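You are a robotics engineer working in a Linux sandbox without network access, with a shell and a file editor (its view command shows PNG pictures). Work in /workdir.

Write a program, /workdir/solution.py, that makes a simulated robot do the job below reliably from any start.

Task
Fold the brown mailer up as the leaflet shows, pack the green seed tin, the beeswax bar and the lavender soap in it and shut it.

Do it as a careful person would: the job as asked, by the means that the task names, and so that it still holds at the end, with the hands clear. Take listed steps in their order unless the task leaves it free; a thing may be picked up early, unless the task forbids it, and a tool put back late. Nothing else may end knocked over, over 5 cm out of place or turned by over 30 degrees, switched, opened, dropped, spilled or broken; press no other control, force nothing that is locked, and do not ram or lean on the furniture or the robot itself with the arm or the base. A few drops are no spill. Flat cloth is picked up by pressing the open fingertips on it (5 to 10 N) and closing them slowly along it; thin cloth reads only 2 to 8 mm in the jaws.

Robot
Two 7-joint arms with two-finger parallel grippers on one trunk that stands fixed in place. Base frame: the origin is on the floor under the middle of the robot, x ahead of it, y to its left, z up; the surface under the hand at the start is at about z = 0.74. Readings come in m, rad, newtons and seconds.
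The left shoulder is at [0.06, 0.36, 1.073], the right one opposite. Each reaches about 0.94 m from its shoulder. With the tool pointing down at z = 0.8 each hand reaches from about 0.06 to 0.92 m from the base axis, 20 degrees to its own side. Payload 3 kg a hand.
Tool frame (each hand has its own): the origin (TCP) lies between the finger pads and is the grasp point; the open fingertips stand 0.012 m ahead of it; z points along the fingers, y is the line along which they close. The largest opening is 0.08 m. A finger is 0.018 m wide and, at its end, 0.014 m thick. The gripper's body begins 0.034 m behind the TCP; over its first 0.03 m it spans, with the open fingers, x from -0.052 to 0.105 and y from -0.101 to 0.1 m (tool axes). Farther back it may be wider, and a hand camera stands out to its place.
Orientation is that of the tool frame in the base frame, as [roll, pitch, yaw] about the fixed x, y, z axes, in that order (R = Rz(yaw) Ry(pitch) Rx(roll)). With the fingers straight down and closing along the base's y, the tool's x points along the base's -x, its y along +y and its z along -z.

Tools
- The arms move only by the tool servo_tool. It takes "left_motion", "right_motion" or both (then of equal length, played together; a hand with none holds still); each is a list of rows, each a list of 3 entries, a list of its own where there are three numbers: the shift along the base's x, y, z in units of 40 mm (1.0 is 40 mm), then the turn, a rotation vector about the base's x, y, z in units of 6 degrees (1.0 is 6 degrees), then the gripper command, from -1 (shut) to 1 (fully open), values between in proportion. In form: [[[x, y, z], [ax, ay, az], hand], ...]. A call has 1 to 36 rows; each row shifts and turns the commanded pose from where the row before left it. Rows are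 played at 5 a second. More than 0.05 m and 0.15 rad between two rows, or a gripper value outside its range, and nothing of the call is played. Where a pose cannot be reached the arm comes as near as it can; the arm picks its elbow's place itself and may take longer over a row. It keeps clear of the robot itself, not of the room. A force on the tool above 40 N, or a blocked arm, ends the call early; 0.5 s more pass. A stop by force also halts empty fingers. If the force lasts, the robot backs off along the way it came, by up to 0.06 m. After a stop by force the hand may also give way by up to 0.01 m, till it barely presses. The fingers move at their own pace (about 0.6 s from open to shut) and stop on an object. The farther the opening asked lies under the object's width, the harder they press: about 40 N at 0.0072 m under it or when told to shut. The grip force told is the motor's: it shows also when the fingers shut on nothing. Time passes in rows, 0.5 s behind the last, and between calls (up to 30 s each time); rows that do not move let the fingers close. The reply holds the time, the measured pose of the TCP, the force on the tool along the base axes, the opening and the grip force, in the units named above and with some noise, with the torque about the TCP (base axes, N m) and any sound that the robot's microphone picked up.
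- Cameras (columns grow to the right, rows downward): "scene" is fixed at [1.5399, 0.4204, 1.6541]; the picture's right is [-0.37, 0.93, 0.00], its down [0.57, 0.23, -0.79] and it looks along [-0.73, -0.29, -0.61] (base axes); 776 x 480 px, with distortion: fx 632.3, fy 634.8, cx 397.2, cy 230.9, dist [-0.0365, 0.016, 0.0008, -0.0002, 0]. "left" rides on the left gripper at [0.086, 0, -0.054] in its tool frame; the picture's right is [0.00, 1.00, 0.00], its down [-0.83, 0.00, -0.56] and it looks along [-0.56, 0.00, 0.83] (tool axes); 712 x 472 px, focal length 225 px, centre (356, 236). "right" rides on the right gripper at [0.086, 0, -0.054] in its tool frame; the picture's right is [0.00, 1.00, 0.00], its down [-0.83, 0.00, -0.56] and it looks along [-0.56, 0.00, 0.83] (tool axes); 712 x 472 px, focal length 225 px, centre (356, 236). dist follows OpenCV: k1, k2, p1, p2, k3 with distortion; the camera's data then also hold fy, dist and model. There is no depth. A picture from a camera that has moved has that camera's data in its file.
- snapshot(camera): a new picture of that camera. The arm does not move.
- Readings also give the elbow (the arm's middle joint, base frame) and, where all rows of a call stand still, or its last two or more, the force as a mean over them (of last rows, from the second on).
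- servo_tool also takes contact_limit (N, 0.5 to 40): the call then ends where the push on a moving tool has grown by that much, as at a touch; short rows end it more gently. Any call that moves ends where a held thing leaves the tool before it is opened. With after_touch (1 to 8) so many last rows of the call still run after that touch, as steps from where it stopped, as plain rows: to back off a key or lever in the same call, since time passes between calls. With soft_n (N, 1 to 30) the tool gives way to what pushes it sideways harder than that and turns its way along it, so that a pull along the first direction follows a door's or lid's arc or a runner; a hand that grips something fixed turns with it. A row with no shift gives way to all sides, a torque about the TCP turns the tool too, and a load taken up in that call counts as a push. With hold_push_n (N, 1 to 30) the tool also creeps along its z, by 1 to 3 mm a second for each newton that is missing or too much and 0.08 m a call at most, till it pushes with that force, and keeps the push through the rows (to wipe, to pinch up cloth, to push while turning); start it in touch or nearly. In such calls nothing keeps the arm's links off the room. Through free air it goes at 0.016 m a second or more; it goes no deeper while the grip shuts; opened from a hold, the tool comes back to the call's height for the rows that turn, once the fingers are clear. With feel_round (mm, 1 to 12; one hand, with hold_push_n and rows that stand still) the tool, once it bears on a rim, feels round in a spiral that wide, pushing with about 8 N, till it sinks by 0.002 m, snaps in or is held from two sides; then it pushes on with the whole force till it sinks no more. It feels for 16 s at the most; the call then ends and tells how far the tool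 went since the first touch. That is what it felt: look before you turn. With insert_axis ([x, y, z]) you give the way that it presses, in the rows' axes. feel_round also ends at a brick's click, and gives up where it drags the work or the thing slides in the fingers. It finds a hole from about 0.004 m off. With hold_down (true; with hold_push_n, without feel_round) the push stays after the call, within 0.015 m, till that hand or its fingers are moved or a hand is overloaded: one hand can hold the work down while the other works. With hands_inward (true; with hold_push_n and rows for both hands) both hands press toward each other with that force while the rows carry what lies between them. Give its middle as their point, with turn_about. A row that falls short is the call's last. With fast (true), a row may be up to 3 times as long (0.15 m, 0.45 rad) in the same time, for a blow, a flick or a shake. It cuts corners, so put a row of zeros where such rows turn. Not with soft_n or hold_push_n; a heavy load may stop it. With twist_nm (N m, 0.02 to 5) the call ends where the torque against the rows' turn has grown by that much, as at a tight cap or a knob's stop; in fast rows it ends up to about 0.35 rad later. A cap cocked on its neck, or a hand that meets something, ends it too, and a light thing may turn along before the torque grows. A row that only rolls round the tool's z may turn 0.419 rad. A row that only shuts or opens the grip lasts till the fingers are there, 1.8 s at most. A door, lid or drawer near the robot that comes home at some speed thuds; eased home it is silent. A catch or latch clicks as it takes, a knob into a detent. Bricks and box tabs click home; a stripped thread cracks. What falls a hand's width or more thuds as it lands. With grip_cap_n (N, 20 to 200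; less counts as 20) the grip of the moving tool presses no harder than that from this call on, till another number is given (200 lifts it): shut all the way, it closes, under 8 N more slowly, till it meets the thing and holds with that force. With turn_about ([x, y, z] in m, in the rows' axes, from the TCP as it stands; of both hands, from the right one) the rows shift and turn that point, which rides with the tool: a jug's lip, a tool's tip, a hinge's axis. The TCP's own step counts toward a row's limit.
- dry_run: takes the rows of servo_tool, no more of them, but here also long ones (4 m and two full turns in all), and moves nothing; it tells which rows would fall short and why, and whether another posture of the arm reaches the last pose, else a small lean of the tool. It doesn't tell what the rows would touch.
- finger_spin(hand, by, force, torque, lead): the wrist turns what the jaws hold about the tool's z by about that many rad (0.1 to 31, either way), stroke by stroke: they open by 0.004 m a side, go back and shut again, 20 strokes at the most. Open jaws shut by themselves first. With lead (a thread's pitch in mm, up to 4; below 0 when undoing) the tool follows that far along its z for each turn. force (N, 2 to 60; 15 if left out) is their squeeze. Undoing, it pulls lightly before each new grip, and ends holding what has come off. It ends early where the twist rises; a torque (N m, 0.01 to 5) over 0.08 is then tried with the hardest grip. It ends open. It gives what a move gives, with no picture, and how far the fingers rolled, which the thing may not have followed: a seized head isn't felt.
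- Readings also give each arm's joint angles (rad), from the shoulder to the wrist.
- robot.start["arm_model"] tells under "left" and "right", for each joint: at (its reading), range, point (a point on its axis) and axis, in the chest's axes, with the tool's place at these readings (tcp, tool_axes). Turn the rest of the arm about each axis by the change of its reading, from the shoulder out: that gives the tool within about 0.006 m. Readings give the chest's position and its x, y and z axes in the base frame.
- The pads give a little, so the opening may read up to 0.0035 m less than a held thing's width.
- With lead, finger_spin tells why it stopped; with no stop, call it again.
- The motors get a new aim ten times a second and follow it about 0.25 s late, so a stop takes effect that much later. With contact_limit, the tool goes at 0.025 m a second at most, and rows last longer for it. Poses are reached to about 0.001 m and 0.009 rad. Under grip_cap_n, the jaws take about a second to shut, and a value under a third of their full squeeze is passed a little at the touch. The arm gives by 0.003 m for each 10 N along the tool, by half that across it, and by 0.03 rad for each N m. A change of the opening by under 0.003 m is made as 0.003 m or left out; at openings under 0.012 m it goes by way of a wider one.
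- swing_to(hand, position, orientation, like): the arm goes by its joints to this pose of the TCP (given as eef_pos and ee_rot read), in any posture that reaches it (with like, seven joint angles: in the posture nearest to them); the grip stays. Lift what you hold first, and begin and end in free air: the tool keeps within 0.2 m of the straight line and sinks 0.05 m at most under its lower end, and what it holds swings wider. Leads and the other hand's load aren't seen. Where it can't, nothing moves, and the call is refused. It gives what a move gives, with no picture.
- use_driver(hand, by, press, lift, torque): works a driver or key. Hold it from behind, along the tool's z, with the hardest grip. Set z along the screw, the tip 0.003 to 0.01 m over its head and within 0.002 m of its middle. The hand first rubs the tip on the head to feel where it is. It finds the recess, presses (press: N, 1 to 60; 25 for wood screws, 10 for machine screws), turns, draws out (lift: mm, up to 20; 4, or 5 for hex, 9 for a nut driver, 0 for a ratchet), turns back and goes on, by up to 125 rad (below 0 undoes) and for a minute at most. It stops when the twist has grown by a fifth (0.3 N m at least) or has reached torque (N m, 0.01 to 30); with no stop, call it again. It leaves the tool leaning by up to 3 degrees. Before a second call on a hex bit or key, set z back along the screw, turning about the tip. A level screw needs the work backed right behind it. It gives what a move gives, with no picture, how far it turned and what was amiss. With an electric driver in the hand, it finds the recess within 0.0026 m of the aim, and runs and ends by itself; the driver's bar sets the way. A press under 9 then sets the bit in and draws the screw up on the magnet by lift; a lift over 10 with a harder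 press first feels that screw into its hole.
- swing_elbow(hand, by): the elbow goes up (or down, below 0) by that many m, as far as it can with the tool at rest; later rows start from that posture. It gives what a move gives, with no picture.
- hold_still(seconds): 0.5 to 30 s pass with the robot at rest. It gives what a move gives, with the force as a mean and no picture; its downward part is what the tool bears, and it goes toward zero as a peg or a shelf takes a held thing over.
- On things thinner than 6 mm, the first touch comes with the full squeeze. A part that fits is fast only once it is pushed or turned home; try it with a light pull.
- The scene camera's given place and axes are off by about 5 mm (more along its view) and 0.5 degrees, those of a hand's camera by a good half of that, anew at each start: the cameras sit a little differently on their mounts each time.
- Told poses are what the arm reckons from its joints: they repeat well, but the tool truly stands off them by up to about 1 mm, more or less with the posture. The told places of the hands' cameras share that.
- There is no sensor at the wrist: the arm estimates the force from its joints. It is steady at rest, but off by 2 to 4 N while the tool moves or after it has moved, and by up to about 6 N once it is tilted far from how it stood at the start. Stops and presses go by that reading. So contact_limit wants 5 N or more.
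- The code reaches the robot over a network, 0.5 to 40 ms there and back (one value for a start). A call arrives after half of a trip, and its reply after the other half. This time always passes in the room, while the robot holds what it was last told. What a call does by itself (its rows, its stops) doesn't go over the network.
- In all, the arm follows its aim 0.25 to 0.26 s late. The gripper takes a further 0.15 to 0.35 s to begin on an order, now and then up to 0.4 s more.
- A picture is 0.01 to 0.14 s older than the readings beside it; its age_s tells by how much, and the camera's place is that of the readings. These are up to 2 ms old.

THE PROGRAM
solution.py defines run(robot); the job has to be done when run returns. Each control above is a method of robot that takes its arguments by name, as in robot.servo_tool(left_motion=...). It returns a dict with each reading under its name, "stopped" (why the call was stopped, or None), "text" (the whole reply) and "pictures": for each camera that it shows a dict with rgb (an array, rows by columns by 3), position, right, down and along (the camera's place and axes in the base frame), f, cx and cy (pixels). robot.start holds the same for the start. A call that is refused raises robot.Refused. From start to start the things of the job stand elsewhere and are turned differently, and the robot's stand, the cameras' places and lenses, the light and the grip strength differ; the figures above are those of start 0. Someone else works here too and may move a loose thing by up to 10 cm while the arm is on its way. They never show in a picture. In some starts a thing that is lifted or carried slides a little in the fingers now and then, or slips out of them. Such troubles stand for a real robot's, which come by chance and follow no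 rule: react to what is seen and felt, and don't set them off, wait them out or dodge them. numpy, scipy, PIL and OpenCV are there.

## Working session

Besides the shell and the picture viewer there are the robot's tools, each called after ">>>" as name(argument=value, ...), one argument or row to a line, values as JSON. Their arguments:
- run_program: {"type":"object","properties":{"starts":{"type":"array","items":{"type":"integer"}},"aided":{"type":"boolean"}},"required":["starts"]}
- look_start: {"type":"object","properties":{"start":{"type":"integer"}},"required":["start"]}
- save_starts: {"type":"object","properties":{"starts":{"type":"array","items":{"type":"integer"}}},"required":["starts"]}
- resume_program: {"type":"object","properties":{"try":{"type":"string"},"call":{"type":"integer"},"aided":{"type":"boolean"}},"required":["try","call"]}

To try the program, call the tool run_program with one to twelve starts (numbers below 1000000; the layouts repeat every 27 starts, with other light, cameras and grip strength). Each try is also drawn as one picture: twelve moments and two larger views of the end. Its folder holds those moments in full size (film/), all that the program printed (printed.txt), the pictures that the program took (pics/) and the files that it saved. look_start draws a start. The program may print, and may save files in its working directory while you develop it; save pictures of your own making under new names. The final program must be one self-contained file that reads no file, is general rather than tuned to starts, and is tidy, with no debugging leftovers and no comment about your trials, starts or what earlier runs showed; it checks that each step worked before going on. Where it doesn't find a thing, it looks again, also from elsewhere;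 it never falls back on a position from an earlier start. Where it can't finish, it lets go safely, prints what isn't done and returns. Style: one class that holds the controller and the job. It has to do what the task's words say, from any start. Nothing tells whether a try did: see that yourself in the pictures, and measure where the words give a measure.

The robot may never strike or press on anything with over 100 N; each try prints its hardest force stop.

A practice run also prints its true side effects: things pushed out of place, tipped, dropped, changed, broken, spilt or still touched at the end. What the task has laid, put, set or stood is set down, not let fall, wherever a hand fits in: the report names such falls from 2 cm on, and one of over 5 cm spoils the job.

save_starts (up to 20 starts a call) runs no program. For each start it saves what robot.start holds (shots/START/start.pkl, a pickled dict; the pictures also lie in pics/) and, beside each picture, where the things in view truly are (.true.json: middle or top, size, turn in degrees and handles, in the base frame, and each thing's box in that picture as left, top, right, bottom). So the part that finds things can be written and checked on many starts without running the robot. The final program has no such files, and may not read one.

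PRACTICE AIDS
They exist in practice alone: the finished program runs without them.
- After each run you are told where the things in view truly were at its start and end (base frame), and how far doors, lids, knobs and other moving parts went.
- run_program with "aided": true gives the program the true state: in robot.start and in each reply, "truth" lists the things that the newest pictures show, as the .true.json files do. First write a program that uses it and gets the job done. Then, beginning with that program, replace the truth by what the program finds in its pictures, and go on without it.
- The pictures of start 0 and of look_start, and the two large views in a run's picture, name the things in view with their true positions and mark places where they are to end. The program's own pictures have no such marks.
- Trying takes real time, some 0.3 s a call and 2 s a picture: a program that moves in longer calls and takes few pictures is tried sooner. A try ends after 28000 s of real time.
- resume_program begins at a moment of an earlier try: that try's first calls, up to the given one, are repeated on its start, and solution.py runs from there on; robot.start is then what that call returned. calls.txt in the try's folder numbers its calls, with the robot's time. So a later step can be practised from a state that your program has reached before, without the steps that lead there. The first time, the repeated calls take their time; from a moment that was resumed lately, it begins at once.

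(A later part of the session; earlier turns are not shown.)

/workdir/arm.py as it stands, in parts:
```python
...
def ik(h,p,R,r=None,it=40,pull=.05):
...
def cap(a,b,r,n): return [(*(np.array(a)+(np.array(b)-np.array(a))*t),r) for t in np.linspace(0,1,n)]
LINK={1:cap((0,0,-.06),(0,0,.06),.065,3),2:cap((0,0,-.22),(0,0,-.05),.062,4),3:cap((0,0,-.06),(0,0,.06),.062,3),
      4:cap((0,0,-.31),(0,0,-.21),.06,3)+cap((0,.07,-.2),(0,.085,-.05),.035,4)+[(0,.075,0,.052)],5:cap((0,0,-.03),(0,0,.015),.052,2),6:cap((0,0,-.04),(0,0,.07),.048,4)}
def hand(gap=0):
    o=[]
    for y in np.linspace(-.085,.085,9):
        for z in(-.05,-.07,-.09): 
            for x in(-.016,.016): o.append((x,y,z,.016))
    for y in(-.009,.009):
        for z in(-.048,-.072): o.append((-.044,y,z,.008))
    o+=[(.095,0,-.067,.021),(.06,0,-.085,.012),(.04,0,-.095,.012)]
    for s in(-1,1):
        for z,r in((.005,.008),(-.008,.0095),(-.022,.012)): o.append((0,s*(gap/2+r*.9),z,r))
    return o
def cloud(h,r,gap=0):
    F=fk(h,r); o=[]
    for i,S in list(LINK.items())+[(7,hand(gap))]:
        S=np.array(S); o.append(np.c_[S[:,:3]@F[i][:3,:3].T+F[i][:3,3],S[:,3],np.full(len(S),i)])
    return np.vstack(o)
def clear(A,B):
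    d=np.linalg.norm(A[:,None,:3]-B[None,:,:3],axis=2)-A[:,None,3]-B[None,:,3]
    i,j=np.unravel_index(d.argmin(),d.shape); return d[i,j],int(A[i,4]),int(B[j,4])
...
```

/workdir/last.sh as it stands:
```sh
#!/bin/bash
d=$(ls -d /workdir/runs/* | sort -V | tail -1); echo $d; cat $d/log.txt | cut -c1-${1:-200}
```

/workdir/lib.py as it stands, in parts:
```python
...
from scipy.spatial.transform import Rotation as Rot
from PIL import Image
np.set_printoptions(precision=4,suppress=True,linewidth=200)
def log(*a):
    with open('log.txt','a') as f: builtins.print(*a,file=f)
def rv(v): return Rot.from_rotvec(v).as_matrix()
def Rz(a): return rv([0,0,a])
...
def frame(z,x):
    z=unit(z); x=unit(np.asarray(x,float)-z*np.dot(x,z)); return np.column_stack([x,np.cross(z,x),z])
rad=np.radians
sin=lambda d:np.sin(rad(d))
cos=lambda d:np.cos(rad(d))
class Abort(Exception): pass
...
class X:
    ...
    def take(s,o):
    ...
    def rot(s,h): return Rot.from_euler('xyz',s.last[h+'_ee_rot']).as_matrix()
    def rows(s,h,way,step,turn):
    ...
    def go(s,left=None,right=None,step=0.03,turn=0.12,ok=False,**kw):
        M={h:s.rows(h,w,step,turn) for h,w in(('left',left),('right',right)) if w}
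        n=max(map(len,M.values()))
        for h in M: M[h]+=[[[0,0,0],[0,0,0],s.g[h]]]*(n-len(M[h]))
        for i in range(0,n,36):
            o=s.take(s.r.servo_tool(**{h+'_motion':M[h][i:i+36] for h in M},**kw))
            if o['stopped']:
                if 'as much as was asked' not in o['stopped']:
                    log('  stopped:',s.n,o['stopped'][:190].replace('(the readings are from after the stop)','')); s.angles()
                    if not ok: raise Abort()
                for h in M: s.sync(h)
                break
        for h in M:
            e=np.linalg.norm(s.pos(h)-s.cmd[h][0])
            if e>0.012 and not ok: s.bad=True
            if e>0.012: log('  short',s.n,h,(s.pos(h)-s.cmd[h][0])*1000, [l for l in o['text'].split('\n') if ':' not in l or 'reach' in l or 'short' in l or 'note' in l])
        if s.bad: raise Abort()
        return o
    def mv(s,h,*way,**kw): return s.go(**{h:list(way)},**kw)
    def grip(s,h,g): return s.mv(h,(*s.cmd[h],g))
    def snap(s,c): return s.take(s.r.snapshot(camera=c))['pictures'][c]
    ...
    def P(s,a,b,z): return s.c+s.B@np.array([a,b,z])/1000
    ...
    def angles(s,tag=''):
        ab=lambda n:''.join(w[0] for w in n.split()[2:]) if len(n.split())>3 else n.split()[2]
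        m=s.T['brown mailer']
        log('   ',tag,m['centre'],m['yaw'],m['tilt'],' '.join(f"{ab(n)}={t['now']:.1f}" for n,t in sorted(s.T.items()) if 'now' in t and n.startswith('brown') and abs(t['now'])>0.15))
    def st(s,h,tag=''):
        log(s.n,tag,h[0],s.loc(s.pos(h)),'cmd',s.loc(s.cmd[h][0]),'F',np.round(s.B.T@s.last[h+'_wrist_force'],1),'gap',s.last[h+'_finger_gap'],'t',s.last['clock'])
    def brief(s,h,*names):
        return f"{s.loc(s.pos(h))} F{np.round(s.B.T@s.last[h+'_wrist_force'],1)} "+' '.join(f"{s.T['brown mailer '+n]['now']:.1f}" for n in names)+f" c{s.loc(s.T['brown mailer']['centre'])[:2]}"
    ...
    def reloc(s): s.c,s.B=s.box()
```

```bash
cd /workdir && python3 - <<'EOF'
s=open('arm.py').read()
s=s.replace("for z in(-.05,-.07,-.09): ","for z in(-.05,-.07,-.09,-.108): ")
open('arm.py','w').write(s)
s=open('lib.py').read()
s=s.replace("from PIL import Image\n","from PIL import Image\nimport arm\n")
s=s.replace("""        M={h:s.rows(h,w,step,turn) for h,w in(('left',left),('right',right)) if w}
""","""        c0=dict(s.cmd)
        M={h:s.rows(h,w,step,turn) for h,w in(('left',left),('right',right)) if w}
        s.check(c0,M)
""")
s=s.replace("    def mv(s,h","""    def check(s,c,M):
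        r={h:np.array(s.last[h+'_joint angles']) for h in c}; n=max(map(len,M.values())); worst=(9,); acc=0
        for i in range(n):
            for h in M:
                if i<len(M[h]):
                    d,a=np.array(M[h][i][0])*.04,rad(np.array(M[h][i][1])*6); c[h]=(c[h][0]+d,rv(a)@c[h][1]); acc+=np.linalg.norm(d)+.2*np.linalg.norm(a)
            if acc>.04 or i==n-1:
                acc=0
                for h in M: r[h],e=arm.ik(h,*c[h],r[h],it=8)
                worst=min(worst,arm.clear(*[arm.cloud(h,r[h],(s.g[h]+1)*.04) for h in r])+(i,))
        if worst[0]<0.005: log('  CLEARANCE',s.n+1,round(worst[0]*1000),worst[1:])
        if worst[0]<-0.012: raise Abort()
    def mv(s,h""")
s+='''
def tool(B,cam,ly=0,lx=0):
    """fingers down, camera toward angle cam (deg in mailer frame), top leaning ly toward +y, lx toward +x"""
    return B@rv([0,rad(lx),0])@rv([rad(-ly),0,0])@frame([0,0,-1],[cos(cam),sin(cam),0])
'''
open('lib.py','w').write(s)
EOF
cat > solution.py <<'EOF'
import sys,os
sys.path.insert(0,'/workdir')
from lib import *
@guarded
def run(robot):
    x=X(robot); P=x.P; B=x.B
    H=tool(B,180,20,-6)
    x.go(right=[([0.42,-0.15,0.98],tool(B,0),-1)],left=[([0.6,0.3,0.98],tool(B,180),-1)])
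    x.go(left=[(P(-55,12,80),H),(P(-55,12,24),H)])
    x.go(left=[x.cmd['left']]*4,hold_push_n=25,hold_down=True); x.st('left','hold'); x.reloc(); B=x.B
    def way(th,r,lean,side=1,off=1.5):
        R=tool(B,0,-lean,0); ed=R@[0,0,.0126]+tool(B,0,-lean)[:,1]*-0.012*side
        E=P(60,-51.5-r*cos(th)-off*side*sin(th),1.5+r*sin(th)-off*side*cos(th))
        return (E-ed,R)
    log(tool(np.eye(3),0)[:,1])
    x.go(right=[(way(0,66,-1)[0]+[0,0,.06],tool(B,0)),(way(0,66,-1)[0]+[0,0,.0003],tool(B,0,1))],step=.015)
    x.go(right=[way(0.3,53.7,-1)]*2,step=.002); log('push',x.brief('right','front wall'))
    for th,r,l in((4,53.7,-1),(8,53.7,0),(15,53.7,2),(25,53.7,5),(40,53,12),(55,48,20),(70,45,20),(90,45,20),(105,45,20),(115,45,20),(125,45,20),(135,45,20),(142,45,20),(150,45,20)):
        x.go(right=[way(th,r,l)],step=.004); log(th,x.brief('right','front wall','left front ear','right front ear'))
    x.take(robot.hold_still(seconds=12)); x.snap('scene'); x.snap('left'); x.angles('held')
    x.go(right=[way(t,45,20) for t in(130,110,90,75,60)],step=.01); x.angles('released')
    x.take(robot.hold_still(seconds=5)); x.angles('later')
    x.go(right=[(P(60,-95,100),tool(B,0))]); x.snap('right')
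    x.go(right=[(P(60,-15,100),tool(B,0)),(P(60,-15,60),tool(B,0))])
    r0=x.T['brown mailer front wall']['now']
    for d in(10,20,30,40):
        x.go(right=[way(r0+12,45,0,-1),way(r0-d,50,0,-1)],step=.005); log('rev',d,x.brief('right','front wall'))
        x.go(right=[way(r0+12,45,0,-1)],step=.008); log('   rest',x.T['brown mailer front wall']['now'])
    x.go(right=[(P(60,-15,100),tool(B,0))])
EOF
```

```text
(no output)
```

>>> run_program(
  starts=[4],
  aided=true,
)

```text
start 4: the program ran to its end; ended at 25 s after 14 calls; force stops 0; side effects: swap box is still touched; picture: runs/023_start4/film.png
truly, at the start (base frame, m): brown mailer middle [0.632, 0.202, 0.741], turned -95.0 degrees; green seed tin middle [0.825, 0.456, 0.748], turned -132.0 degrees; brown mailer inside top [0.636, 0.201, 0.743], turned -95.0 degrees; beeswax bar middle [0.713, 0.502, 0.748], turned 57.0 degrees; lavender soap middle [0.784, -0.059, 0.749], turned -104.0 degrees; brown mailer right inner wall middle [0.617, 0.016, 0.741], turned to -0.0 degrees (shut 90.0, open 0.0); brown mailer right front ear middle [0.544, 0.096, 0.741], turned to -0.0 degrees (shut 90.0, open 0.0); brown mailer right wall top middle [0.619, 0.047, 0.741], turned to -0.0 degrees (shut 90.0, open 0.0); brown mailer right outer wall middle [0.622, 0.079, 0.741], turned to -0.0 degrees (shut 90.0, open 0.0); brown mailer left front ear middle [0.562, 0.32, 0.741], turned to -0.0 degrees (shut 90.0, open 0.0); brass wing nut middle [0.628, 0.585, 0.764], turned -90.0 degrees; brown mailer left inner wall middle [0.647, 0.387, 0.741], turned to -0.0 degrees (shut 90.0, open 0.0); oak stave middle [0.612, 0.667, 0.8], turned -180.0 degrees; brown mailer left wall top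 middle [0.644, 0.356, 0.741], turned to -0.0 degrees (shut 90.0, open 0.0); brown mailer left outer wall middle [0.642, 0.324, 0.741], turned to -0.0 degrees (shut 90.0, open 0.0); brass wing nut middle [0.68, 0.585, 0.764], turned -90.0 degrees
truly, at the end (base frame, m): brown mailer middle [0.634, 0.201, 0.741], turned -92.0 degrees; green seed tin middle [0.825, 0.456, 0.748], turned -132.0 degrees; brown mailer inside top [0.638, 0.2, 0.743], turned -92.0 degrees; beeswax bar middle [0.713, 0.502, 0.748], turned 57.0 degrees; lavender soap middle [0.784, -0.059, 0.749], turned -104.0 degrees; brown mailer left outer wall middle [0.639, 0.323, 0.742], turned to 0.1 degrees (shut 90.0, open 0.0); brown mailer right front ear middle [0.55, 0.092, 0.744], turned to 0.0 degrees (shut 90.0, open 0.0); brown mailer front wall middle [0.554, 0.204, 0.744], turned to 4.3 degrees (shut 90.0, open 0.0); brown mailer left back ear middle [0.718, 0.309, 0.742], turned to 0.0 degrees (shut 90.0, open 0.0); brown mailer back wall middle [0.715, 0.197, 0.742], turned to 0.1 degrees (shut 90.0, open 0.0); brown mailer left wall top middle [0.641, 0.355, 0.742], turned to -0.0 degrees (shut 90.0, open 0.0); brown mailer left front ear middle [0.56, 0.316, 0.744], turned to 0.0 degrees (shut 90.0, open 0.0); brown mailer right outer wall middle [0.629, 0.078, 0.742], turned to 0.0 degrees (shut 90.0, open 0.0); brown mailer left inner wall middle [0.642, 0.387, 0.742], turned to -0.0 degrees (shut 90.0, open 0.0); brown mailer right wall top middle [0.628, 0.046, 0.742], turned to -0.0 degrees (shut 90.0, open 0.0); brown mailer left lid wing middle [0.798, 0.297, 0.742], turned to 0.0 degrees (shut 90.0, open 0.0)
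truly, parts that move: brown mailer right inner wall turns from 90 (shut) to 0 (open) degrees: -0 at the start, -0 to -0 on the way, -0 at the end; brown mailer right front ear turns from 90 (shut) to 0 (open) degrees: -0 at the start, -0 to -0 on the way, 0 at the end; brown mailer right wall top turns from 90 (shut) to 0 (open) degrees: -0 at the start, -0 to -0 on the way, -0 at the end; brown mailer right outer wall turns from 90 (shut) to 0 (open) degrees: -0 at the start, -0 to -0 on the way, 0 at the end; brown mailer left front ear turns from 90 (shut) to 0 (open) degrees: -0 at the start, -0 to -0 on the way, 0 at the end; brown mailer left inner wall turns from 90 (shut) to 0 (open) degrees: -0 at the start, -0 to -0 on the way, -0 at the end; brown mailer left wall top turns from 90 (shut) to 0 (open) degrees: -0 at the start, -0 to -0 on the way, -0 at the end; brown mailer left outer wall turns from 90 (shut) to 0 (open) degrees: -0 at the start, -0 to 0.1 on the way, 0.1 at the end
```

```bash
cd /workdir && ./last.sh 220
```

```text
/workdir/runs/023_start4
3 hold l [-54.9   9.9  16.9] cmd [-55.  12.  24.] F [-3.3  1.9 22.1] gap 0.0 t 6.9
[ 0. -1.  0.]
push [  61.8 -120.9   12.4] F[ 2.5 -6.9  1.5] -0.0 c[0.9 1.1]
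4 [  62.9 -119.7   14.3] F[ 2.6 -4.8 -1.6] 1.6 0.0 0.0 c[0.9 1.1]
8 [  63.5 -119.5   17.3] F[ 2.  -3.7 -3.1] 4.8 0.0 0.0 c[0.9 1.1]
15 [  63.3 -118.4   23. ] F[ 3.2 -3.8 -3.6] 10.7 0.0 0.0 c[0.8 2.1]
25 [  63.5 -116.5   30.7] F[ 3.8 -3.5 -3.5] 16.4 0.0 0.0 c[0.8 2.1]
40 [  61.2 -107.6   43.8] F[ 1.1 -0.2  0.9] 4.3 0.0 0.0 c[0.7 3.1]
55 [ 62.3 -96.   47.3] F[ 0.4 -0.7  0.7] 4.3 0.0 0.0 c[0.7 3.1]
70 [ 62.  -84.   50.1] F[ 0.  -0.1  1. ] 4.3 0.0 0.0 c[0.7 3.1]
90 [ 62.7 -74.   52.3] F[ 0.5 -0.2  1.5] 4.3 0.0 0.0 c[0.7 3.1]
  short 14 right [-17.2993  -1.0864  -0.6908] ['right hand out of reach, approached as far as the arm can: row 1 (row 1: the arm would meet the other arm; short by 0.004 m and 0.0 rad)']
ABORT
```

```bash
cd /workdir && cat > t.py <<'EOF'
import json,sys,numpy as np,arm
np.set_printoptions(precision=3,suppress=True,linewidth=200)
for f in sys.argv[1:]:
    v=json.loads(open(f+'/joints.txt').readlines()[-1]); print(v)
    A,B=arm.cloud('left',np.array(v[2])),arm.cloud('right',np.array(v[5]))
    for i in (4,5,6,7): print([round(arm.clear(A[A[:,4]==i],B[B[:,4]==j])[0]*1000) for j in (4,5,6,7)])
EOF
python3 t.py runs/023_start4 runs/021_start18; ls runs/023_start4/film
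```

```text
[[0.6468, 0.2556, 0.7568], [-2.813, 0.098, 1.484], [0.038, 0.792, 0.12, 1.712, 0.028, 0.967, -1.557], [0.5518, 0.1461, 0.7924], [-2.794, 0.002, -1.66], [1.016, 0.812, -0.213, 1.702, -0.295, 0.457, -0.346]]
[200, 188, 96, 140]
[195, 160, 82, 60]
[256, 222, 127, 71]
[207, 189, 84, 48]
[[0.5953, 0.0426, 0.7555], [3.133, 0.002, 1.539], [0.323, 0.744, 0.208, 1.89, -0.283, 0.529, -0.881], [0.3715, -0.0225, 0.9328], [-3.122, 0.002, -1.606], [0.681, -0.042, 0.147, 2.527, -0.01, 0.644, -0.7]]
[172, 175, 101, 130]
[238, 221, 115, 50]
[275, 236, 147, 83]
[313, 290, 191, 106]
00_0s.png
01_0s.png
02_6s.png
03_6s.png
04_13s.png
05_13s.png
06_19s.png
07_19s.png
08_24s.png
09_24s.png
10_25s.png
11_25s.png
```

View /workdir/runs/023_start4/film/11_25s.png

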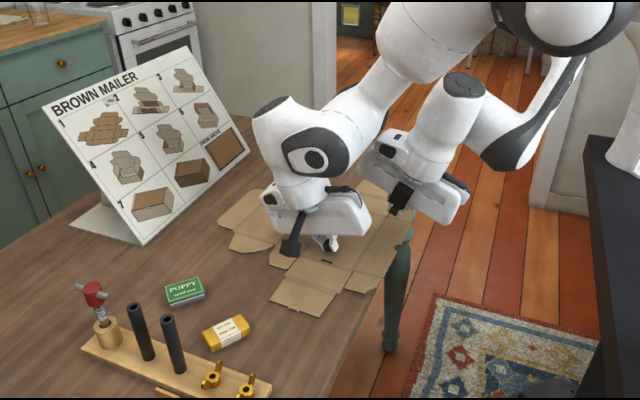

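```bash
cd /workdir && python3 - <<'EOF'
s=open('arm.py').read()
s=s.replace("o+=[(.095,0,-.067,.021),","o+=[(-.064,0,-.124,.026),(-.04,0,-.126,.028),(.095,0,-.067,.021),")
s=s.replace("5:cap((0,0,-.03),(0,0,.015),.052,2),6:cap((0,0,-.04),(0,0,.07),.048,4)","5:cap((0,0,-.01),(0,0,.015),.05,2)+[(.045,.02,0,.052)],6:cap((0,0,-.045),(0,0,.07),.045,4)")
open('arm.py','w').write(s)
EOF
python3 t.py runs/023_start4 runs/021_start18 runs/019_start14 runs/020_start14 runs/022_start4 | grep -v '^\[\['
```

```text
[200, 139, 97, 122]
[197, 130, 87, 62]
[259, 205, 133, 74]
[207, 165, 87, 40]
[172, 139, 104, 86]
[240, 201, 120, 52]
[276, 215, 152, 86]
[313, 284, 194, 106]
[215, 150, 108, 147]
[190, 106, 84, 63]
[224, 136, 128, 106]
[221, 149, 113, 67]
[182, 226, 219, 182]
[96, 139, 136, 121]
[91, 121, 111, 57]
[77, 110, 57, -4]
[132, 158, 153, 185]
[115, 122, 101, 129]
[196, 195, 169, 135]
[143, 145, 111, 55]
```

```bash
cd /workdir && cat > ov.py <<'EOF'
import json,sys,glob,numpy as np,arm,cv2
f=sys.argv[1]; J=json.load(open(f+'/pics/000_scene.json')); W=cv2.imread(f+'/pics/000_scene.png').shape
im=cv2.imread(sorted(glob.glob(f+'/film/*'))[-1]); k=2; im=cv2.resize(im,None,fx=k,fy=k); s=im.shape[1]/W[1]; print(W,im.shape,J)
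v=json.loads(open(f+'/joints.txt').readlines()[-1])
for h,j in(('left',v[2]),('right',v[5])):
    for c in arm.cloud(h,np.array(j)):
        d=c[:3]-J['position']; z=d@J['along']
        cv2.circle(im,(int(s*(J['f']*(d@J['right'])/z+J['cx'])),int(s*(J['f']*(d@J['down'])/z+J['cy']))),int(s*J['f']*c[3]/z),[(0,0,255),(0,200,0),(255,0,0)][int(c[4])%3],1)
cv2.imwrite('pics/o.png',im[:650,400:1200])
EOF
python3 ov.py runs/023_start4
```

```text
(480, 776, 3) (800, 1280, 3) {'position': [0.3834, 0.8937, 1.3096], 'right': [-0.9226, -0.3857, 0.0], 'down': [-0.2034, 0.4865, -0.8497], 'along': [0.3277, -0.7839, -0.5273], 'f': 569.8, 'cx': 397.2, 'cy': 230.9, 'fy': 572.0, 'dist': [-0.0365, 0.016, 0.0008, -0.0002, 0], 'model': 'radial', 'age_s': 0.022}
```

View /workdir/pics/o.png

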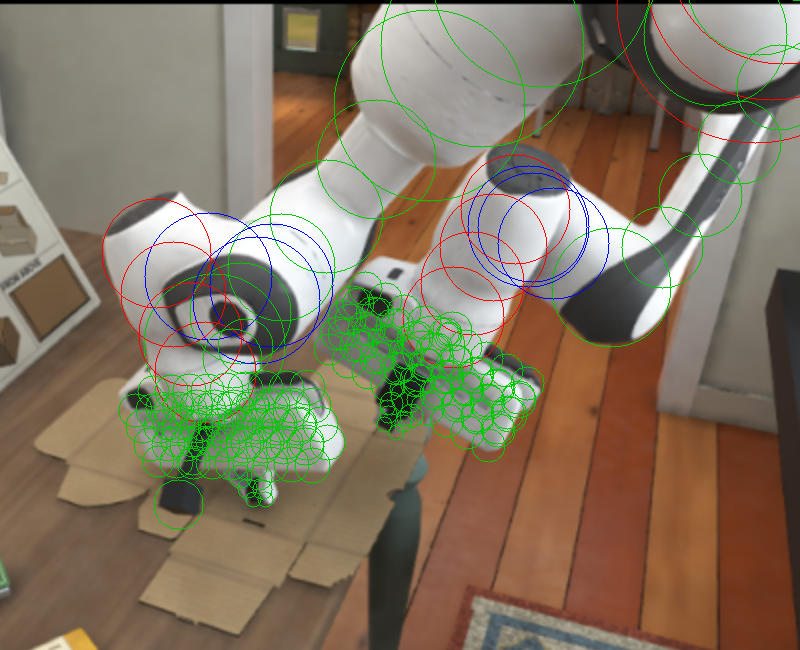

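```bash
cd /workdir && sed -i 's/(-.064,0,-.124,.026),(-.04,0,-.126,.028),//' arm.py && cat > solution.py <<'EOF'
import sys,os
sys.path.insert(0,'/workdir')
from lib import *
import arm,re,pickle
@guarded
def run(robot):
    x=X(robot); B=Rz(rad(-90)); out=[]
    rng=np.random.default_rng(0)
    for pl,Rl in(([0.55,0.1,0.86],tool(B,180,20,-6)),([0.55,0.1,0.86],tool(B,270,0,0)),([0.5,0.1,0.86],tool(B,180,-20,-20)),([0.55,0.1,0.86],tool(B,90,0,-20))):
        x.go(right=[([0.45,-0.3,0.95],tool(B,-45),-1)]); x.go(left=[(pl,Rl,-1)],turn=.1)
        jl=np.array(x.last['left_joint angles'])
        for k in range(40):
            R=tool(B,rng.choice([0,0,-90,90]),rng.uniform(-25,25),rng.uniform(-5,30))
            q=np.array(pl)+[rng.uniform(-.15,.08),0.0,rng.uniform(-0.02,0.1)]; q0=q+[0,-0.25,0]
            keep=x.cmd['right']; rows=x.rows('right',[(q0,R)],9,9)+x.rows('right',[(q,R)],0.0075,9); x.cmd['right']=keep
            t=robot.dry_run(right_motion=rows)['text']
            m=re.search(r'row (\d+): the arm would meet',t); n=int(m.group(1)) if m else len(rows)
            r=np.array(x.last['right_joint angles'])
            for f in np.linspace(0,1,6): r,_=arm.ik('right',keep[0]+(q0-keep[0])*f,rv(Rot.from_matrix(R@keep[1].T).as_rotvec()*f)@keep[1],r)
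            r,e=arm.ik('right',q0+(q-q0)*(n-1.5)/(len(rows)-1),R,r)
            out.append((jl,r,bool(m),n,e,t))
    pickle.dump(out,open('/workdir/pics/cal.pkl','wb'))
EOF
```

```text
(no output)
```

>>> run_program(
  starts=[4],
)

```text
start 4: the program ran to its end; ended at 27 s after 168 calls; force stops 0; side effects: none; picture: runs/024_start4/film.png
truly, at the start (base frame, m): brown mailer middle [0.632, 0.202, 0.741], turned -95.0 degrees; green seed tin middle [0.825, 0.456, 0.748], turned -132.0 degrees; brown mailer inside top [0.636, 0.201, 0.743], turned -95.0 degrees; beeswax bar middle [0.713, 0.502, 0.748], turned 57.0 degrees; lavender soap middle [0.784, -0.059, 0.749], turned -104.0 degrees; brown mailer right inner wall middle [0.617, 0.016, 0.741], turned to -0.0 degrees (shut 90.0, open 0.0); brown mailer right front ear middle [0.544, 0.096, 0.741], turned to -0.0 degrees (shut 90.0, open 0.0); brown mailer right wall top middle [0.619, 0.047, 0.741], turned to -0.0 degrees (shut 90.0, open 0.0); brown mailer right outer wall middle [0.622, 0.079, 0.741], turned to -0.0 degrees (shut 90.0, open 0.0); brown mailer left front ear middle [0.562, 0.32, 0.741], turned to -0.0 degrees (shut 90.0, open 0.0); brass wing nut middle [0.628, 0.585, 0.764], turned -90.0 degrees; brown mailer left inner wall middle [0.647, 0.387, 0.741], turned to -0.0 degrees (shut 90.0, open 0.0); oak stave middle [0.612, 0.667, 0.8], turned -180.0 degrees; brown mailer left wall top middle [0.644, 0.356, 0.741], turned to -0.0 degrees (shut 90.0, open 0.0); brown mailer left outer wall middle [0.642, 0.324, 0.741], turned to -0.0 degrees (shut 90.0, open 0.0); brass wing nut middle [0.68, 0.585, 0.764], turned -90.0 degrees
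truly, at the end (base frame, m): brown mailer middle [0.632, 0.202, 0.741], turned -95.0 degrees; green seed tin middle [0.825, 0.456, 0.748], turned -132.0 degrees; brown mailer inside top [0.636, 0.201, 0.743], turned -95.0 degrees; beeswax bar middle [0.713, 0.502, 0.748], turned 57.0 degrees; lavender soap middle [0.784, -0.059, 0.749], turned -104.0 degrees; brown mailer right front ear middle [0.544, 0.096, 0.741], turned to -0.0 degrees (shut 90.0, open 0.0); brown mailer right outer wall middle [0.622, 0.079, 0.741], turned to -0.0 degrees (shut 90.0, open 0.0); brown mailer right wall top middle [0.619, 0.047, 0.741], turned to -0.0 degrees (shut 90.0, open 0.0); brown mailer right inner wall middle [0.617, 0.016, 0.741], turned to -0.0 degrees (shut 90.0, open 0.0); brown mailer front wall middle [0.552, 0.208, 0.741], turned to 0.0 degrees (shut 90.0, open 0.0); brown mailer right back ear middle [0.701, 0.083, 0.741], turned to 0.0 degrees (shut 90.0, open 0.0); brown mailer back wall middle [0.712, 0.195, 0.741], turned to -0.0 degrees (shut 90.0, open 0.0); brown mailer left front ear middle [0.562, 0.32, 0.741], turned to -0.0 degrees (shut 90.0, open 0.0); brown mailer right lid wing middle [0.783, 0.086, 0.741], turned to 0.0 degrees (shut 90.0, open 0.0); brown mailer left outer wall middle [0.642, 0.324, 0.741], turned to -0.0 degrees (shut 90.0, open 0.0); brown mailer lid middle [0.791, 0.189, 0.741], turned to -0.0 degrees (shut 90.0, open 0.0)
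truly, parts that move: brown mailer right inner wall turns from 90 (shut) to 0 (open) degrees: -0 at the start, -0 to -0 on the way, -0 at the end; brown mailer right front ear turns from 90 (shut) to 0 (open) degrees: -0 at the start, -0 to -0 on the way, -0 at the end; brown mailer right wall top turns from 90 (shut) to 0 (open) degrees: -0 at the start, -0 to -0 on the way, -0 at the end; brown mailer right outer wall turns from 90 (shut) to 0 (open) degrees: -0 at the start, -0 to -0 on the way, -0 at the end; brown mailer left front ear turns from 90 (shut) to 0 (open) degrees: -0 at the start, -0 to -0 on the way, -0 at the end; brown mailer left inner wall turns from 90 (shut) to 0 (open) degrees: -0 at the start, -0 to -0 on the way, -0 at the end; brown mailer left wall top turns from 90 (shut) to 0 (open) degrees: -0 at the start, -0 to -0 on the way, -0 at the end; brown mailer left outer wall turns from 90 (shut) to 0 (open) degrees: -0 at the start, -0 to -0 on the way, -0 at the end
```

```bash
cd /workdir && ./last.sh; cat > t.py <<'EOF'
import pickle,numpy as np,arm,collections
D=pickle.load(open('pics/cal.pkl','rb')); G=collections.defaultdict(list)
for k,(jl,r,m,n,e,t) in enumerate(D):
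    if n<3 or e>.003: continue
    A,B=arm.cloud('left',jl),arm.cloud('right',r); c=arm.clear(A,B)
    G[k//40,m,c[1:]].append(round(c[0]*1000))
for k in sorted(G): print(k,sorted(G[k]))
EOF
python3 t.py
```

```text
/workdir/runs/024_start4
(0, False, (5, 4)) [-53]
(0, False, (6, 7)) [-29]
(0, False, (7, 7)) [-25, 3]
(0, True, (6, 7)) [-20, -15, -9, -5, -1, -1, -1, 0, 13, 36, 42]
(0, True, (7, 7)) [-27, -26, -26, -26, -24, -19, -18, -17, -14, -11, -9, -7, -5, 1, 6, 12, 14, 17, 18, 23, 27, 37, 39, 45, 49]
(1, True, (5, 4)) [-33]
(1, True, (5, 7)) [58, 63]
(1, True, (6, 4)) [-30, -13]
(1, True, (6, 7)) [-44, -39, -18, -6, -5, -4, -4, 2, 3]
(1, True, (7, 6)) [-37]
(1, True, (7, 7)) [-28, -28, -23, -23, -23, -19, -19, -19, -18, -16, -16, -15, -14, -11, -8, -6, 0, 13, 13, 18, 36, 40, 41, 50]
(2, False, (6, 7)) [-22, -15]
(2, False, (7, 7)) [-27, -24, -23, -20, -16, -15, -15, -13, -4]
(2, True, (6, 7)) [-33, -31, -30, -28, -28, -27, -27, -24, -16, -15, -12, -11, -5, -5, -4, -2, -2, -1, 3, 3]
(2, True, (7, 7)) [-25, -25, -24, -23, -23, -22, -19, -16, -6]
(3, False, (7, 7)) [-34, -29, -28, -24, -23, -22, -22, -20, -16, -15, 4]
(3, True, (5, 7)) [41]
(3, True, (6, 7)) [-35, -27, -10]
(3, True, (7, 6)) [-46, -41, -33]
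(3, True, (7, 7)) [-33, -30, -28, -28, -27, -26, -26, -26, -25, -25, -25, -24, -24, -23, -22, -21, -20, -18, -15, -14, -5, 0]cat: /workdir/runs/024_start4/log.txt: No such file or directory
```

```bash
cd /workdir && cat > t.py <<'EOF'
import pickle,numpy as np,arm,itertools
D=[d for d in pickle.load(open('pics/cal.pkl','rb')) if d[3]>=3 and d[4]<.003]
full=arm.hand
arm.hand=lambda g=0:[s for s in full(g) if abs(s[0])<.02 and s[2]<-.03]
X=[(arm.cloud('left',d[0]),arm.cloud('right',d[1]),arm.fk('left',d[0])[7],arm.fk('right',d[1])[7]) for d in D]
m=np.array([d[2] for d in D]); base=np.array([arm.clear(a,b)[0] for a,b,_,_ in X])
print(np.round(np.percentile(base[m]*1000,[0,10,25,50,75,90,100])),np.round(np.sort(base[~m])*1000))
res=[]
for xx,yy,zz in itertools.product(np.arange(-.1,.101,.02),np.arange(-.1,.101,.02),(-.06,-.09,-.12,-.15)):
  for my in(1,-1):
    c=[]
    for (a,b,Ta,Tb),b0 in zip(X,base):
        pa=Ta[:3,:3]@[xx,yy,zz]+Ta[:3,3]; pb=Tb[:3,:3]@[xx,yy*my,zz]+Tb[:3,3]
        c.append(min(b0,(np.linalg.norm(b[:,:3]-pa,axis=1)-b[:,3]).min()-.025,(np.linalg.norm(a[:,:3]-pb,axis=1)-a[:,3]).min()-.025,np.linalg.norm(pa-pb)-.05))
    c=np.array(c); res.append((round(np.std(c[m])*1000,1),round(xx,2),round(yy,2),zz,my,np.round(np.percentile(c[m]*1000,[0,10,50,90,100])).tolist()))
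for r in sorted(res)[:6]: print(*r)
EOF
python3 t.py
```

```text
[-46. -28. -25. -12.   2.  36.  63.] [-53. -29. -29. -28. -27. -25. -24. -24. -23. -23. -22. -22. -20. -20.
 -16. -15. -15. -15. -13. -13.  -2.  -2.   1.   5.  13.  39.]
16.5 -0.1 -0.1 -0.06 -1 [-53.0, -32.0, -20.0, 2.0, 58.0]
17.0 -0.1 -0.08 -0.06 -1 [-60.0, -33.0, -19.0, 2.0, 58.0]
17.4 -0.1 -0.1 -0.09 -1 [-59.0, -33.0, -23.0, 1.0, 58.0]
17.4 -0.08 -0.1 -0.06 -1 [-55.0, -33.0, -21.0, 3.0, 58.0]
17.5 -0.08 -0.1 -0.09 -1 [-53.0, -35.0, -23.0, 2.0, 58.0]
17.6 -0.1 -0.06 -0.06 -1 [-60.0, -34.0, -19.0, 2.0, 58.0]
```

```bash
cd /workdir && cat > t.py <<'EOF'
import pickle,numpy as np,arm
np.set_printoptions(precision=3,suppress=True,linewidth=200)
D=[d for d in pickle.load(open('pics/cal.pkl','rb')) if d[3]>=3 and d[4]<.003]
m=np.array([d[2] for d in D])
FL=np.array([arm.fk('left',d[0]) for d in D]); FR=np.array([arm.fk('right',d[1]) for d in D])
full=arm.hand
arm.hand=lambda g=0:[s for s in full(g) if abs(s[0])<.02 and s[2]<-.03]
base=np.array([arm.clear(arm.cloud('left',d[0]),arm.cloud('right',d[1]))[0] for d in D])
for i in np.argsort(-base*m)[:26]:
    L,R=FL[i],FR[i]
    inL=lambda p:np.round(L[7][:3,:3].T@(p-L[7][:3,3])*1000).astype(int); inR=lambda p:np.round(R[7][:3,:3].T@(p-R[7][:3,3])*1000).astype(int)
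    a,b=arm.cloud('left',D[i][0]),arm.cloud('right',D[i][1]); d=np.linalg.norm(a[:,None,:3]-b[None,:,:3],axis=2)-a[:,None,3]-b[None,:,3]; u,v=np.unravel_index(d.argmin(),d.shape)
    print(i,round(base[i]*1000),D[i][3],'L',int(a[u,4]),inL(a[u,:3]),'->',inL(b[v,:3]),' R',int(b[v,4]),inR(b[v,:3]),'->',inR(a[u,:3]))
EOF
python3 t.py
```

```text
43 63 14 L 5 [  85   26 -207] -> [  91 -101 -185]  R 7 [ -16   85 -108] -> [-25 213 -99]
26 62 18 L 5 [  14  -88 -207] -> [-143  -84 -206]  R 6 [   0    0 -214] -> [-157    2 -205]
48 58 13 L 5 [  85   26 -207] -> [ 154  -77 -190]  R 7 [  16  -85 -108] -> [  87 -187 -107]
33 53 18 L 5 [  14  -88 -207] -> [-133  -69 -207]  R 6 [   0    0 -252] -> [-147   18 -249]
72 50 19 L 7 [  16  -85 -108] -> [  97  -90 -119]  R 7 [-16  64 -50] -> [-94  64 -26]
15 42 13 L 6 [   0    0 -137] -> [ -94  -41 -126]  R 7 [-16  85 -50] -> [-57 178 -34]
44 41 13 L 7 [  16  -85 -108] -> [  88  -87 -120]  R 7 [-16  85 -50] -> [-89  86 -44]
124 41 34 L 5 [ -61  -65 -207] -> [-150  -19 -168]  R 7 [ -16   85 -108] -> [-107  141 -103]
69 40 13 L 7 [  16  -85 -108] -> [  82  -85 -138]  R 7 [ 16 -85 -50] -> [ 86 -83 -34]
23 39 17 L 7 [ -16  -85 -108] -> [ -83  -93 -132]  R 7 [ 16 -85 -50] -> [   6 -139   -4]
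28 39 23 L 7 [-16 -85 -70] -> [-86 -86 -77]  R 7 [-16 -43 -50] -> [-85 -38 -38]
4 37 23 L 7 [ -16  -85 -108] -> [ -85  -83 -106]  R 7 [-16 -85 -70] -> [-85 -83 -71]
74 36 24 L 7 [  16  -85 -108] -> [  78  -87 -138]  R 7 [-16 -85 -50] -> [ -11 -138   -7]
155 36 30 L 6 [   0    0 -175] -> [ -93   25 -161]  R 7 [ 16 -85 -50] -> [ 108 -113  -40]
5 36 24 L 6 [   0    0 -137] -> [ -95  -18 -135]  R 7 [-16 -85 -50] -> [-102 -108  -12]
24 35 31 L 5 [  14  -88 -207] -> [  -1 -165 -143]  R 7 [ -16   85 -108] -> [-103  112 -152]
22 33 23 L 6 [   0    0 -137] -> [ -93    6 -144]  R 7 [-16 -21 -50] -> [-107  -13  -30]
25 32 27 L 7 [ -16  -85 -108] -> [ -79  -95 -107]  R 7 [-16   0 -50] -> [-70   4 -17]
14 26 34 L 7 [ -16  -85 -108] -> [ -23 -142 -107]  R 7 [-16  21 -50] -> [-66  20 -21]
63 25 26 L 5 [  85   26 -207] -> [ 156   -3 -157]  R 7 [ -16   85 -108] -> [ -97  121 -126]
16 24 25 L 7 [-16  21 -70] -> [-72  20 -76]  R 7 [-16 -85 -50] -> [-67 -93 -28]
18 21 27 L 6 [   0    0 -137] -> [ -78   -9 -116]  R 7 [-16 -85 -50] -> [ -93 -101  -28]
10 18 30 L 7 [ -16  -85 -108] -> [ -61 -106 -116]  R 7 [-16 -85 -50] -> [-51 -94 -16]
116 17 32 L 6 [   0    0 -137] -> [ -78    2 -142]  R 7 [-16   0 -50] -> [-72   8   3]
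62 13 18 L 7 [  16  -85 -108] -> [  52  -84 -135]  R 7 [ 16 -64 -50] -> [ 58 -54 -38]
66 13 17 L 7 [  16  -85 -108] -> [  25  -95 -151]  R 7 [ 16 -64 -50] -> [  7 -59  -6]
```

```bash
cd /workdir && python3 - <<'EOF'
s=open('arm.py').read()
s=s.replace("        S=np.array(S); o.append","        S=np.array(S)\n        if h=='left' and i in(4,5): S=S*([1,-1,1,1] if i==4 else [1,1,-1,1])\n        o.append")
open('arm.py','w').write(s)
EOF
cat > t.py <<'EOF'
import pickle,numpy as np,arm,collections
D=pickle.load(open('pics/cal.pkl','rb')); G=collections.defaultdict(list)
full=arm.hand
arm.hand=lambda g=0:[s for s in full(g) if abs(s[0])<.02 and s[2]<-.03]
for k,(jl,r,m,n,e,t) in enumerate(D):
    if n<3 or e>.003: continue
    A,B=arm.cloud('left',jl),arm.cloud('right',r); c=arm.clear(A,B)
    G[m,c[1:]].append(round(c[0]*1000))
for k in sorted(G): print(k,sorted(G[k]))
import json
for f in('023_start4','021_start18','019_start14'):
    v=json.loads(open('runs/'+f+'/joints.txt').readlines()[-1]); print(arm.clear(arm.cloud('left',np.array(v[2])),arm.cloud('right',np.array(v[5]))))
EOF
python3 t.py
```

```text
(False, (4, 4)) [-76, -45]
(False, (4, 6)) [9]
(False, (6, 7)) [-22, -15, -15, 5]
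(False, (7, 7)) [-29, -28, -27, -25, -24, -24, -23, -23, -22, -20, -20, -16, -15, -13, -13, -2, -2, 1, 13]
(True, (4, 4)) [-64, -53, -52, -50, -49, -48, -48, -34, -31, -23, -22, -18, -17, -16, -9, -8, 1]
(True, (4, 6)) [1, 4, 6, 8, 9, 9]
(True, (4, 7)) [-13, -12, -5, -4, -4, -2, 0, 0, 0, 0, 1, 1, 3, 3, 3, 6, 7, 8, 9, 9, 12, 13]
(True, (6, 4)) [-30, -13]
(True, (6, 7)) [-44, -35, -33, -31, -30, -28, -28, -27, -24, -20, -18, -16, -14, -14, -12, -10, -9, -9, -6, -5, -5, -5, -5, -4, -4, -4, -2, -2, -1, -1, -1, 0, 2, 2, 3, 3, 4, 17]
(True, (7, 6)) [-46, -41, -33]
(True, (7, 7)) [-30, -28, -28, -28, -27, -27, -27, -26, -26, -26, -26, -25, -25, -25, -25, -25, -24, -24, -24, -23, -23, -23, -23, -22, -20, -20, -19, -19, -19, -19, -18, -16, -16, -16, -15, -14, -11, -10, -9, -9, -7, -7, -6, -5, 1]
(np.float64(0.018431367515054954), 4, 7)
(np.float64(-0.005666736877270262), 4, 7)
(np.float64(0.018190220983540256), 4, 6)
```

```bash
cd /workdir && cat > solution.py <<'EOF'
import sys,os
sys.path.insert(0,'/workdir')
from lib import *
@guarded
def run(robot):
    x=X(robot); P=x.P; B=x.B; fw=lambda:x.T['brown mailer front wall']['now']
    H=tool(B,90,22,0)
    x.go(right=[([0.55,-0.12,1.05],x.rot('right'),-1)],left=[([0.55,0.25,0.98],x.rot('left'),-1)])
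    x.go(right=[(P(-25,18,200),tool(B,90)),(P(-25,18,80),H),(P(-25,18,24),H)])
    x.go(right=[x.cmd['right']]*4,hold_push_n=25,hold_down=True); x.st('right','hold'); x.reloc(); B=x.B
    def way(th,r,lean,cam=-90,w=10,side=1):
        R=tool(B,cam,-lean); ed=R@[0,0,.0126]+B@[0,cos(lean),sin(lean)]*w/1000*side
        return (P(30,-51.5-r*cos(th)-1.5*side*sin(th),1.5+r*sin(th)-1.5*side*cos(th))-ed,R)
    p,R=way(0.3,66,-1,0,12)
    x.go(left=[(p+[0,0,.08],R),(p,R)],step=.015)
    x.go(left=[way(0.3,53.5,-1,0,12)]*2,step=.002); log('push',x.brief('left','front wall'))
    for th in(4,8,15,22,28):
        x.go(left=[way(th,53.5,-1,0,12)],step=.003); log(th,x.brief('left','front wall'))
    x.take(robot.hold_still(seconds=3))
    x.go(left=[way(20,57,-1,0,12),way(10,70,-1,0,12)],step=.005); log('set',fw())
    p,R=way(0.3,68,3); x.go(left=[(p+[0,.03,.03],R),(p+[0,0,.001],R)])
    for th,r,l in((0.8,53.5,3),(8,53.5,5),(16,53.5,8),(25,52,14),(35,48,20),(55,45,22),(75,45,24),(90,45,24),(105,45,24),(115,45,24),(125,45,24),(135,45,24),(142,45,24),(150,45,24)):
        x.go(left=[way(th,r,l)],step=.004); log(th,x.brief('left','front wall','left front ear','right front ear'))
    x.take(robot.hold_still(seconds=12)); x.snap('scene'); x.snap('left'); x.angles('held')
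    x.go(left=[way(t,45,24) for t in(130,110,90,75,60)],step=.01); x.angles('released')
    x.take(robot.hold_still(seconds=5)); x.angles('later')
    x.go(left=[way(60,90,24)]); x.snap('left')
    r0=fw()
    x.go(left=[way(r0+15,70,20,side=-1)])
    for d in(10,20,30,40):
        x.go(left=[way(r0+12,54,20,side=-1),way(r0-d,54,20,side=-1)],step=.005); log('rev',d,x.brief('left','front wall'))
        x.go(left=[way(r0+12,54,20,side=-1)],step=.008); log('   rest',fw())
    x.go(left=[way(90,90,24)])
EOF
```

```text
(no output)
```

>>> run_program(
  starts=[14],
  aided=true,
)

```text
start 14: the program ran to its end; ended at 83 s after 44 calls; force stops 0; side effects: swap box is still touched; picture: runs/025_start14/film.png
truly, at the start (base frame, m): brown mailer middle [0.621, -0.043, 0.742], turned 172.0 degrees; green seed tin middle [0.871, 0.072, 0.748], turned 52.0 degrees; brown mailer inside top [0.621, -0.047, 0.743], turned 172.0 degrees; beeswax bar middle [0.893, -0.077, 0.748], turned 81.0 degrees; lavender soap middle [0.347, -0.061, 0.749], turned -107.0 degrees; mailer leaflet middle [0.632, -0.403, 0.873], turned 174.0 degrees; brown mailer front wall middle [0.633, 0.037, 0.742], turned to 0.0 degrees (shut 90.0, open 0.0); brown mailer right front ear middle [0.522, 0.052, 0.742], turned to -0.0 degrees (shut 90.0, open 0.0); brown mailer tuck flap middle [0.587, -0.275, 0.742], turned to -0.0 degrees (shut 90.0, open 0.0); brown mailer right lid wing middle [0.496, -0.186, 0.742], turned to 0.0 degrees (shut 90.0, open 0.0); brown mailer left front ear middle [0.744, 0.019, 0.742], turned to -0.0 degrees (shut 90.0, open 0.0); brown mailer lid middle [0.598, -0.201, 0.742], turned to 0.0 degrees (shut 90.0, open 0.0); brown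 mailer right back ear middle [0.499, -0.105, 0.741], turned to 0.0 degrees (shut 90.0, open 0.0); brown mailer back wall middle [0.61, -0.123, 0.741], turned to 0.0 degrees (shut 90.0, open 0.0); brown mailer left lid wing middle [0.7, -0.216, 0.742], turned to 0.0 degrees (shut 90.0, open 0.0); brown mailer right outer wall middle [0.5, -0.025, 0.742], turned to -0.0 degrees (shut 90.0, open 0.0)
truly, at the end (base frame, m): brown mailer middle [0.625, -0.04, 0.741], turned 172.0 degrees; green seed tin middle [0.871, 0.072, 0.748], turned 52.0 degrees; brown mailer inside top [0.624, -0.044, 0.743], turned 172.0 degrees; beeswax bar middle [0.893, -0.077, 0.748], turned 81.0 degrees; lavender soap middle [0.347, -0.061, 0.749], turned -107.0 degrees; brown mailer back wall middle [0.613, -0.12, 0.741], turned to 0.0 degrees (shut 90.0, open 0.0); brown mailer front wall middle [0.633, 0.021, 0.768], turned to 69.4 degrees (shut 90.0, open 0.0); brown mailer left outer wall middle [0.746, -0.057, 0.742], turned to 0.0 degrees (shut 90.0, open 0.0); brown mailer right front ear middle [0.523, 0.039, 0.766], turned to -7.9 degrees (shut 90.0, open 0.0); brown mailer left back ear middle [0.725, -0.134, 0.742], turned to 0.0 degrees (shut 90.0, open 0.0); brown mailer left front ear middle [0.745, 0.008, 0.766], turned to -7.9 degrees (shut 90.0, open 0.0); brown mailer left wall top middle [0.778, -0.062, 0.742], turned to -0.0 degrees (shut 90.0, open 0.0); brown mailer lid middle [0.602, -0.198, 0.741], turned to -0.0 degrees (shut 90.0, open 0.0); brown mailer right outer wall middle [0.503, -0.023, 0.741], turned to 0.0 degrees (shut 90.0, open 0.0); brown mailer left inner wall middle [0.809, -0.066, 0.742], turned to -0.0 degrees (shut 90.0, open 0.0); brown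 mailer left lid wing middle [0.704, -0.213, 0.741], turned to 0.0 degrees (shut 90.0, open 0.0)
truly, parts that move: brown mailer front wall turns from 90 (shut) to 0 (open) degrees: 0 at the start, 0 to 145.1 on the way, 69.4 at the end; brown mailer right front ear turns from 90 (shut) to 0 (open) degrees: -0 at the start, -24.4 to -0 on the way, -7.9 at the end; brown mailer tuck flap turns from 90 (shut) to 0 (open) degrees: -0 at the start, -0 to -0 on the way, -0 at the end; brown mailer right lid wing turns from 90 (shut) to 0 (open) degrees: 0 at the start, 0 to 0 on the way, 0 at the end; brown mailer left front ear turns from 90 (shut) to 0 (open) degrees: -0 at the start, -24.4 to -0 on the way, -7.9 at the end; brown mailer lid turns from 90 (shut) to 0 (open) degrees: 0 at the start, 0 to 0 on the way, -0 at the end; brown mailer right back ear turns from 90 (shut) to 0 (open) degrees: 0 at the start, 0 to 0 on the way, 0 at the end; brown mailer back wall turns from 90 (shut) to 0 (open) degrees: 0 at the start, 0 to 0 on the way, 0 at the end
```

```bash
cd /workdir && ./last.sh 220
```

```text
/workdir/runs/025_start14
3 hold r [-27.5  12.6  16.7] cmd [-25.  18.  24.] F [ 4.3  6.8 21.7] gap 0.0 t 7.3
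push [  30.4 -123.3   13.7] F[  4.1 -13.7   2.7] -0.0 c[ 0.1 -1. ]
4 [  30.5 -123.4   15.2] F[  2.6 -12.8  -1.8] 1.4 c[ 0.1 -1. ]
8 [  30.5 -123.    19.5] F[  1.  -13.6  -1.8] 5.9 c[ 0.1 -1. ]
15 [  30.5 -121.5   25.4] F[  2.  -12.9  -3.3] 11.8 c[ 0.1 -1. ]
22 [  30.6 -119.8   31.4] F[  2.4 -14.   -2. ] 18.1 c[0. 0.]
28 [  30.5 -117.    38.1] F[  2.6 -12.2   0.1] 25.3 c[0. 0.]
set 10.3
0.8 [  29.8 -119.2   12.1] F[ 1.2 -5.8 -0.2] 9.6 0.0 0.0 c[ 0.1 -1. ]
8 [  29.6 -118.1   17.5] F[-0.1 -5.7 -1.4] 15.5 0.0 0.0 c[ 0.1 -1. ]
16 [  30.1 -116.4   24.5] F[-0.  -3.4 -2.3] 22.0 0.0 0.0 c[ 0.1 -1. ]
25 [  30.2 -114.4   30. ] F[-0.6 -6.3 -3. ] 28.1 0.0 0.0 c[ 0.1 -1. ]
35 [  29.6 -108.3   35.5] F[ 1.1 -6.9 -1.9] 38.6 0.0 0.0 c[ 0.1 -1. ]
55 [ 29.8 -94.6  44.7] F[-0.3 -7.4 -0.1] 56.2 0.0 0.0 c[ 0.1 -1. ]
75 [ 29.7 -81.1  51. ] F[-0.4 -6.9  0. ] 72.1 0.0 0.0 c[ 0.1 -1. ]
90 [ 29.7 -69.1  53.1] F[ 1.2 -6.3  0.6] 87.6 0.0 0.0 c[ 0.1 -1. ]
105 [ 30.2 -57.4  51.8] F[ 0.6 -5.4  1.4] 103.0 0.0 0.0 c[ 0.1 -1. ]
115 [ 29.3 -50.   50.5] F[ 1.5 -5.5  2.7] 112.5 0.0 0.0 c[ 0.1 -1. ]
125 [ 29.1 -42.8  46.9] F[-1.1 -4.5  2.4] 123.0 0.0 0.0 c[ 0.1 -1. ]
135 [ 29.  -36.5  42.1] F[-1.  -4.8  5.6] 133.0 0.0 0.0 c[ 0.1 -1. ]
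142 [ 28.9 -33.6  39.5] F[ 1.1 -8.5  6.4] 138.0 -5.5 -5.5 c[ 0.1 -1. ]
  CLEARANCE 27 2 (7, 7, 1)
150 [ 29.  -31.2  36.3] F[ 3.3 -9.  10.5] 142.8 -16.3 -16.3 c[ 0.1 -1. ]
    held [0.624, -0.04, 0.741] 172.0 0 fw=145.1 lfe=-24.4 rfe=-24.4
    released [0.624, -0.04, 0.741] 172.0 0 fw=86.4 lfe=-10.9 rfe=-10.9
    later [0.624, -0.04, 0.741] 172.0 0 fw=86.4 lfe=-10.9 rfe=-10.9
rev 10 [ 29.5 -57.8  67.6] F[-0.4 -0.3  1.7] 78.2 c[-0.9 -1.1]
   rest 78.0
rev 20 [ 29.1 -66.6  64.9] F[-1.2  0.  -0.5] 68.8 c[-0.9 -1.1]
   rest 69.4
rev 30 [ 29.3 -75.4  61.2] F[-0.3  1.1  1.6] 58.7 c[-0.9 -1.1]
   rest 69.4
rev 40 [ 29.8 -82.7  56.1] F[-0.2  2.6  2.5] 49.0 c[-0.9 -1.1]
   rest 69.4
```

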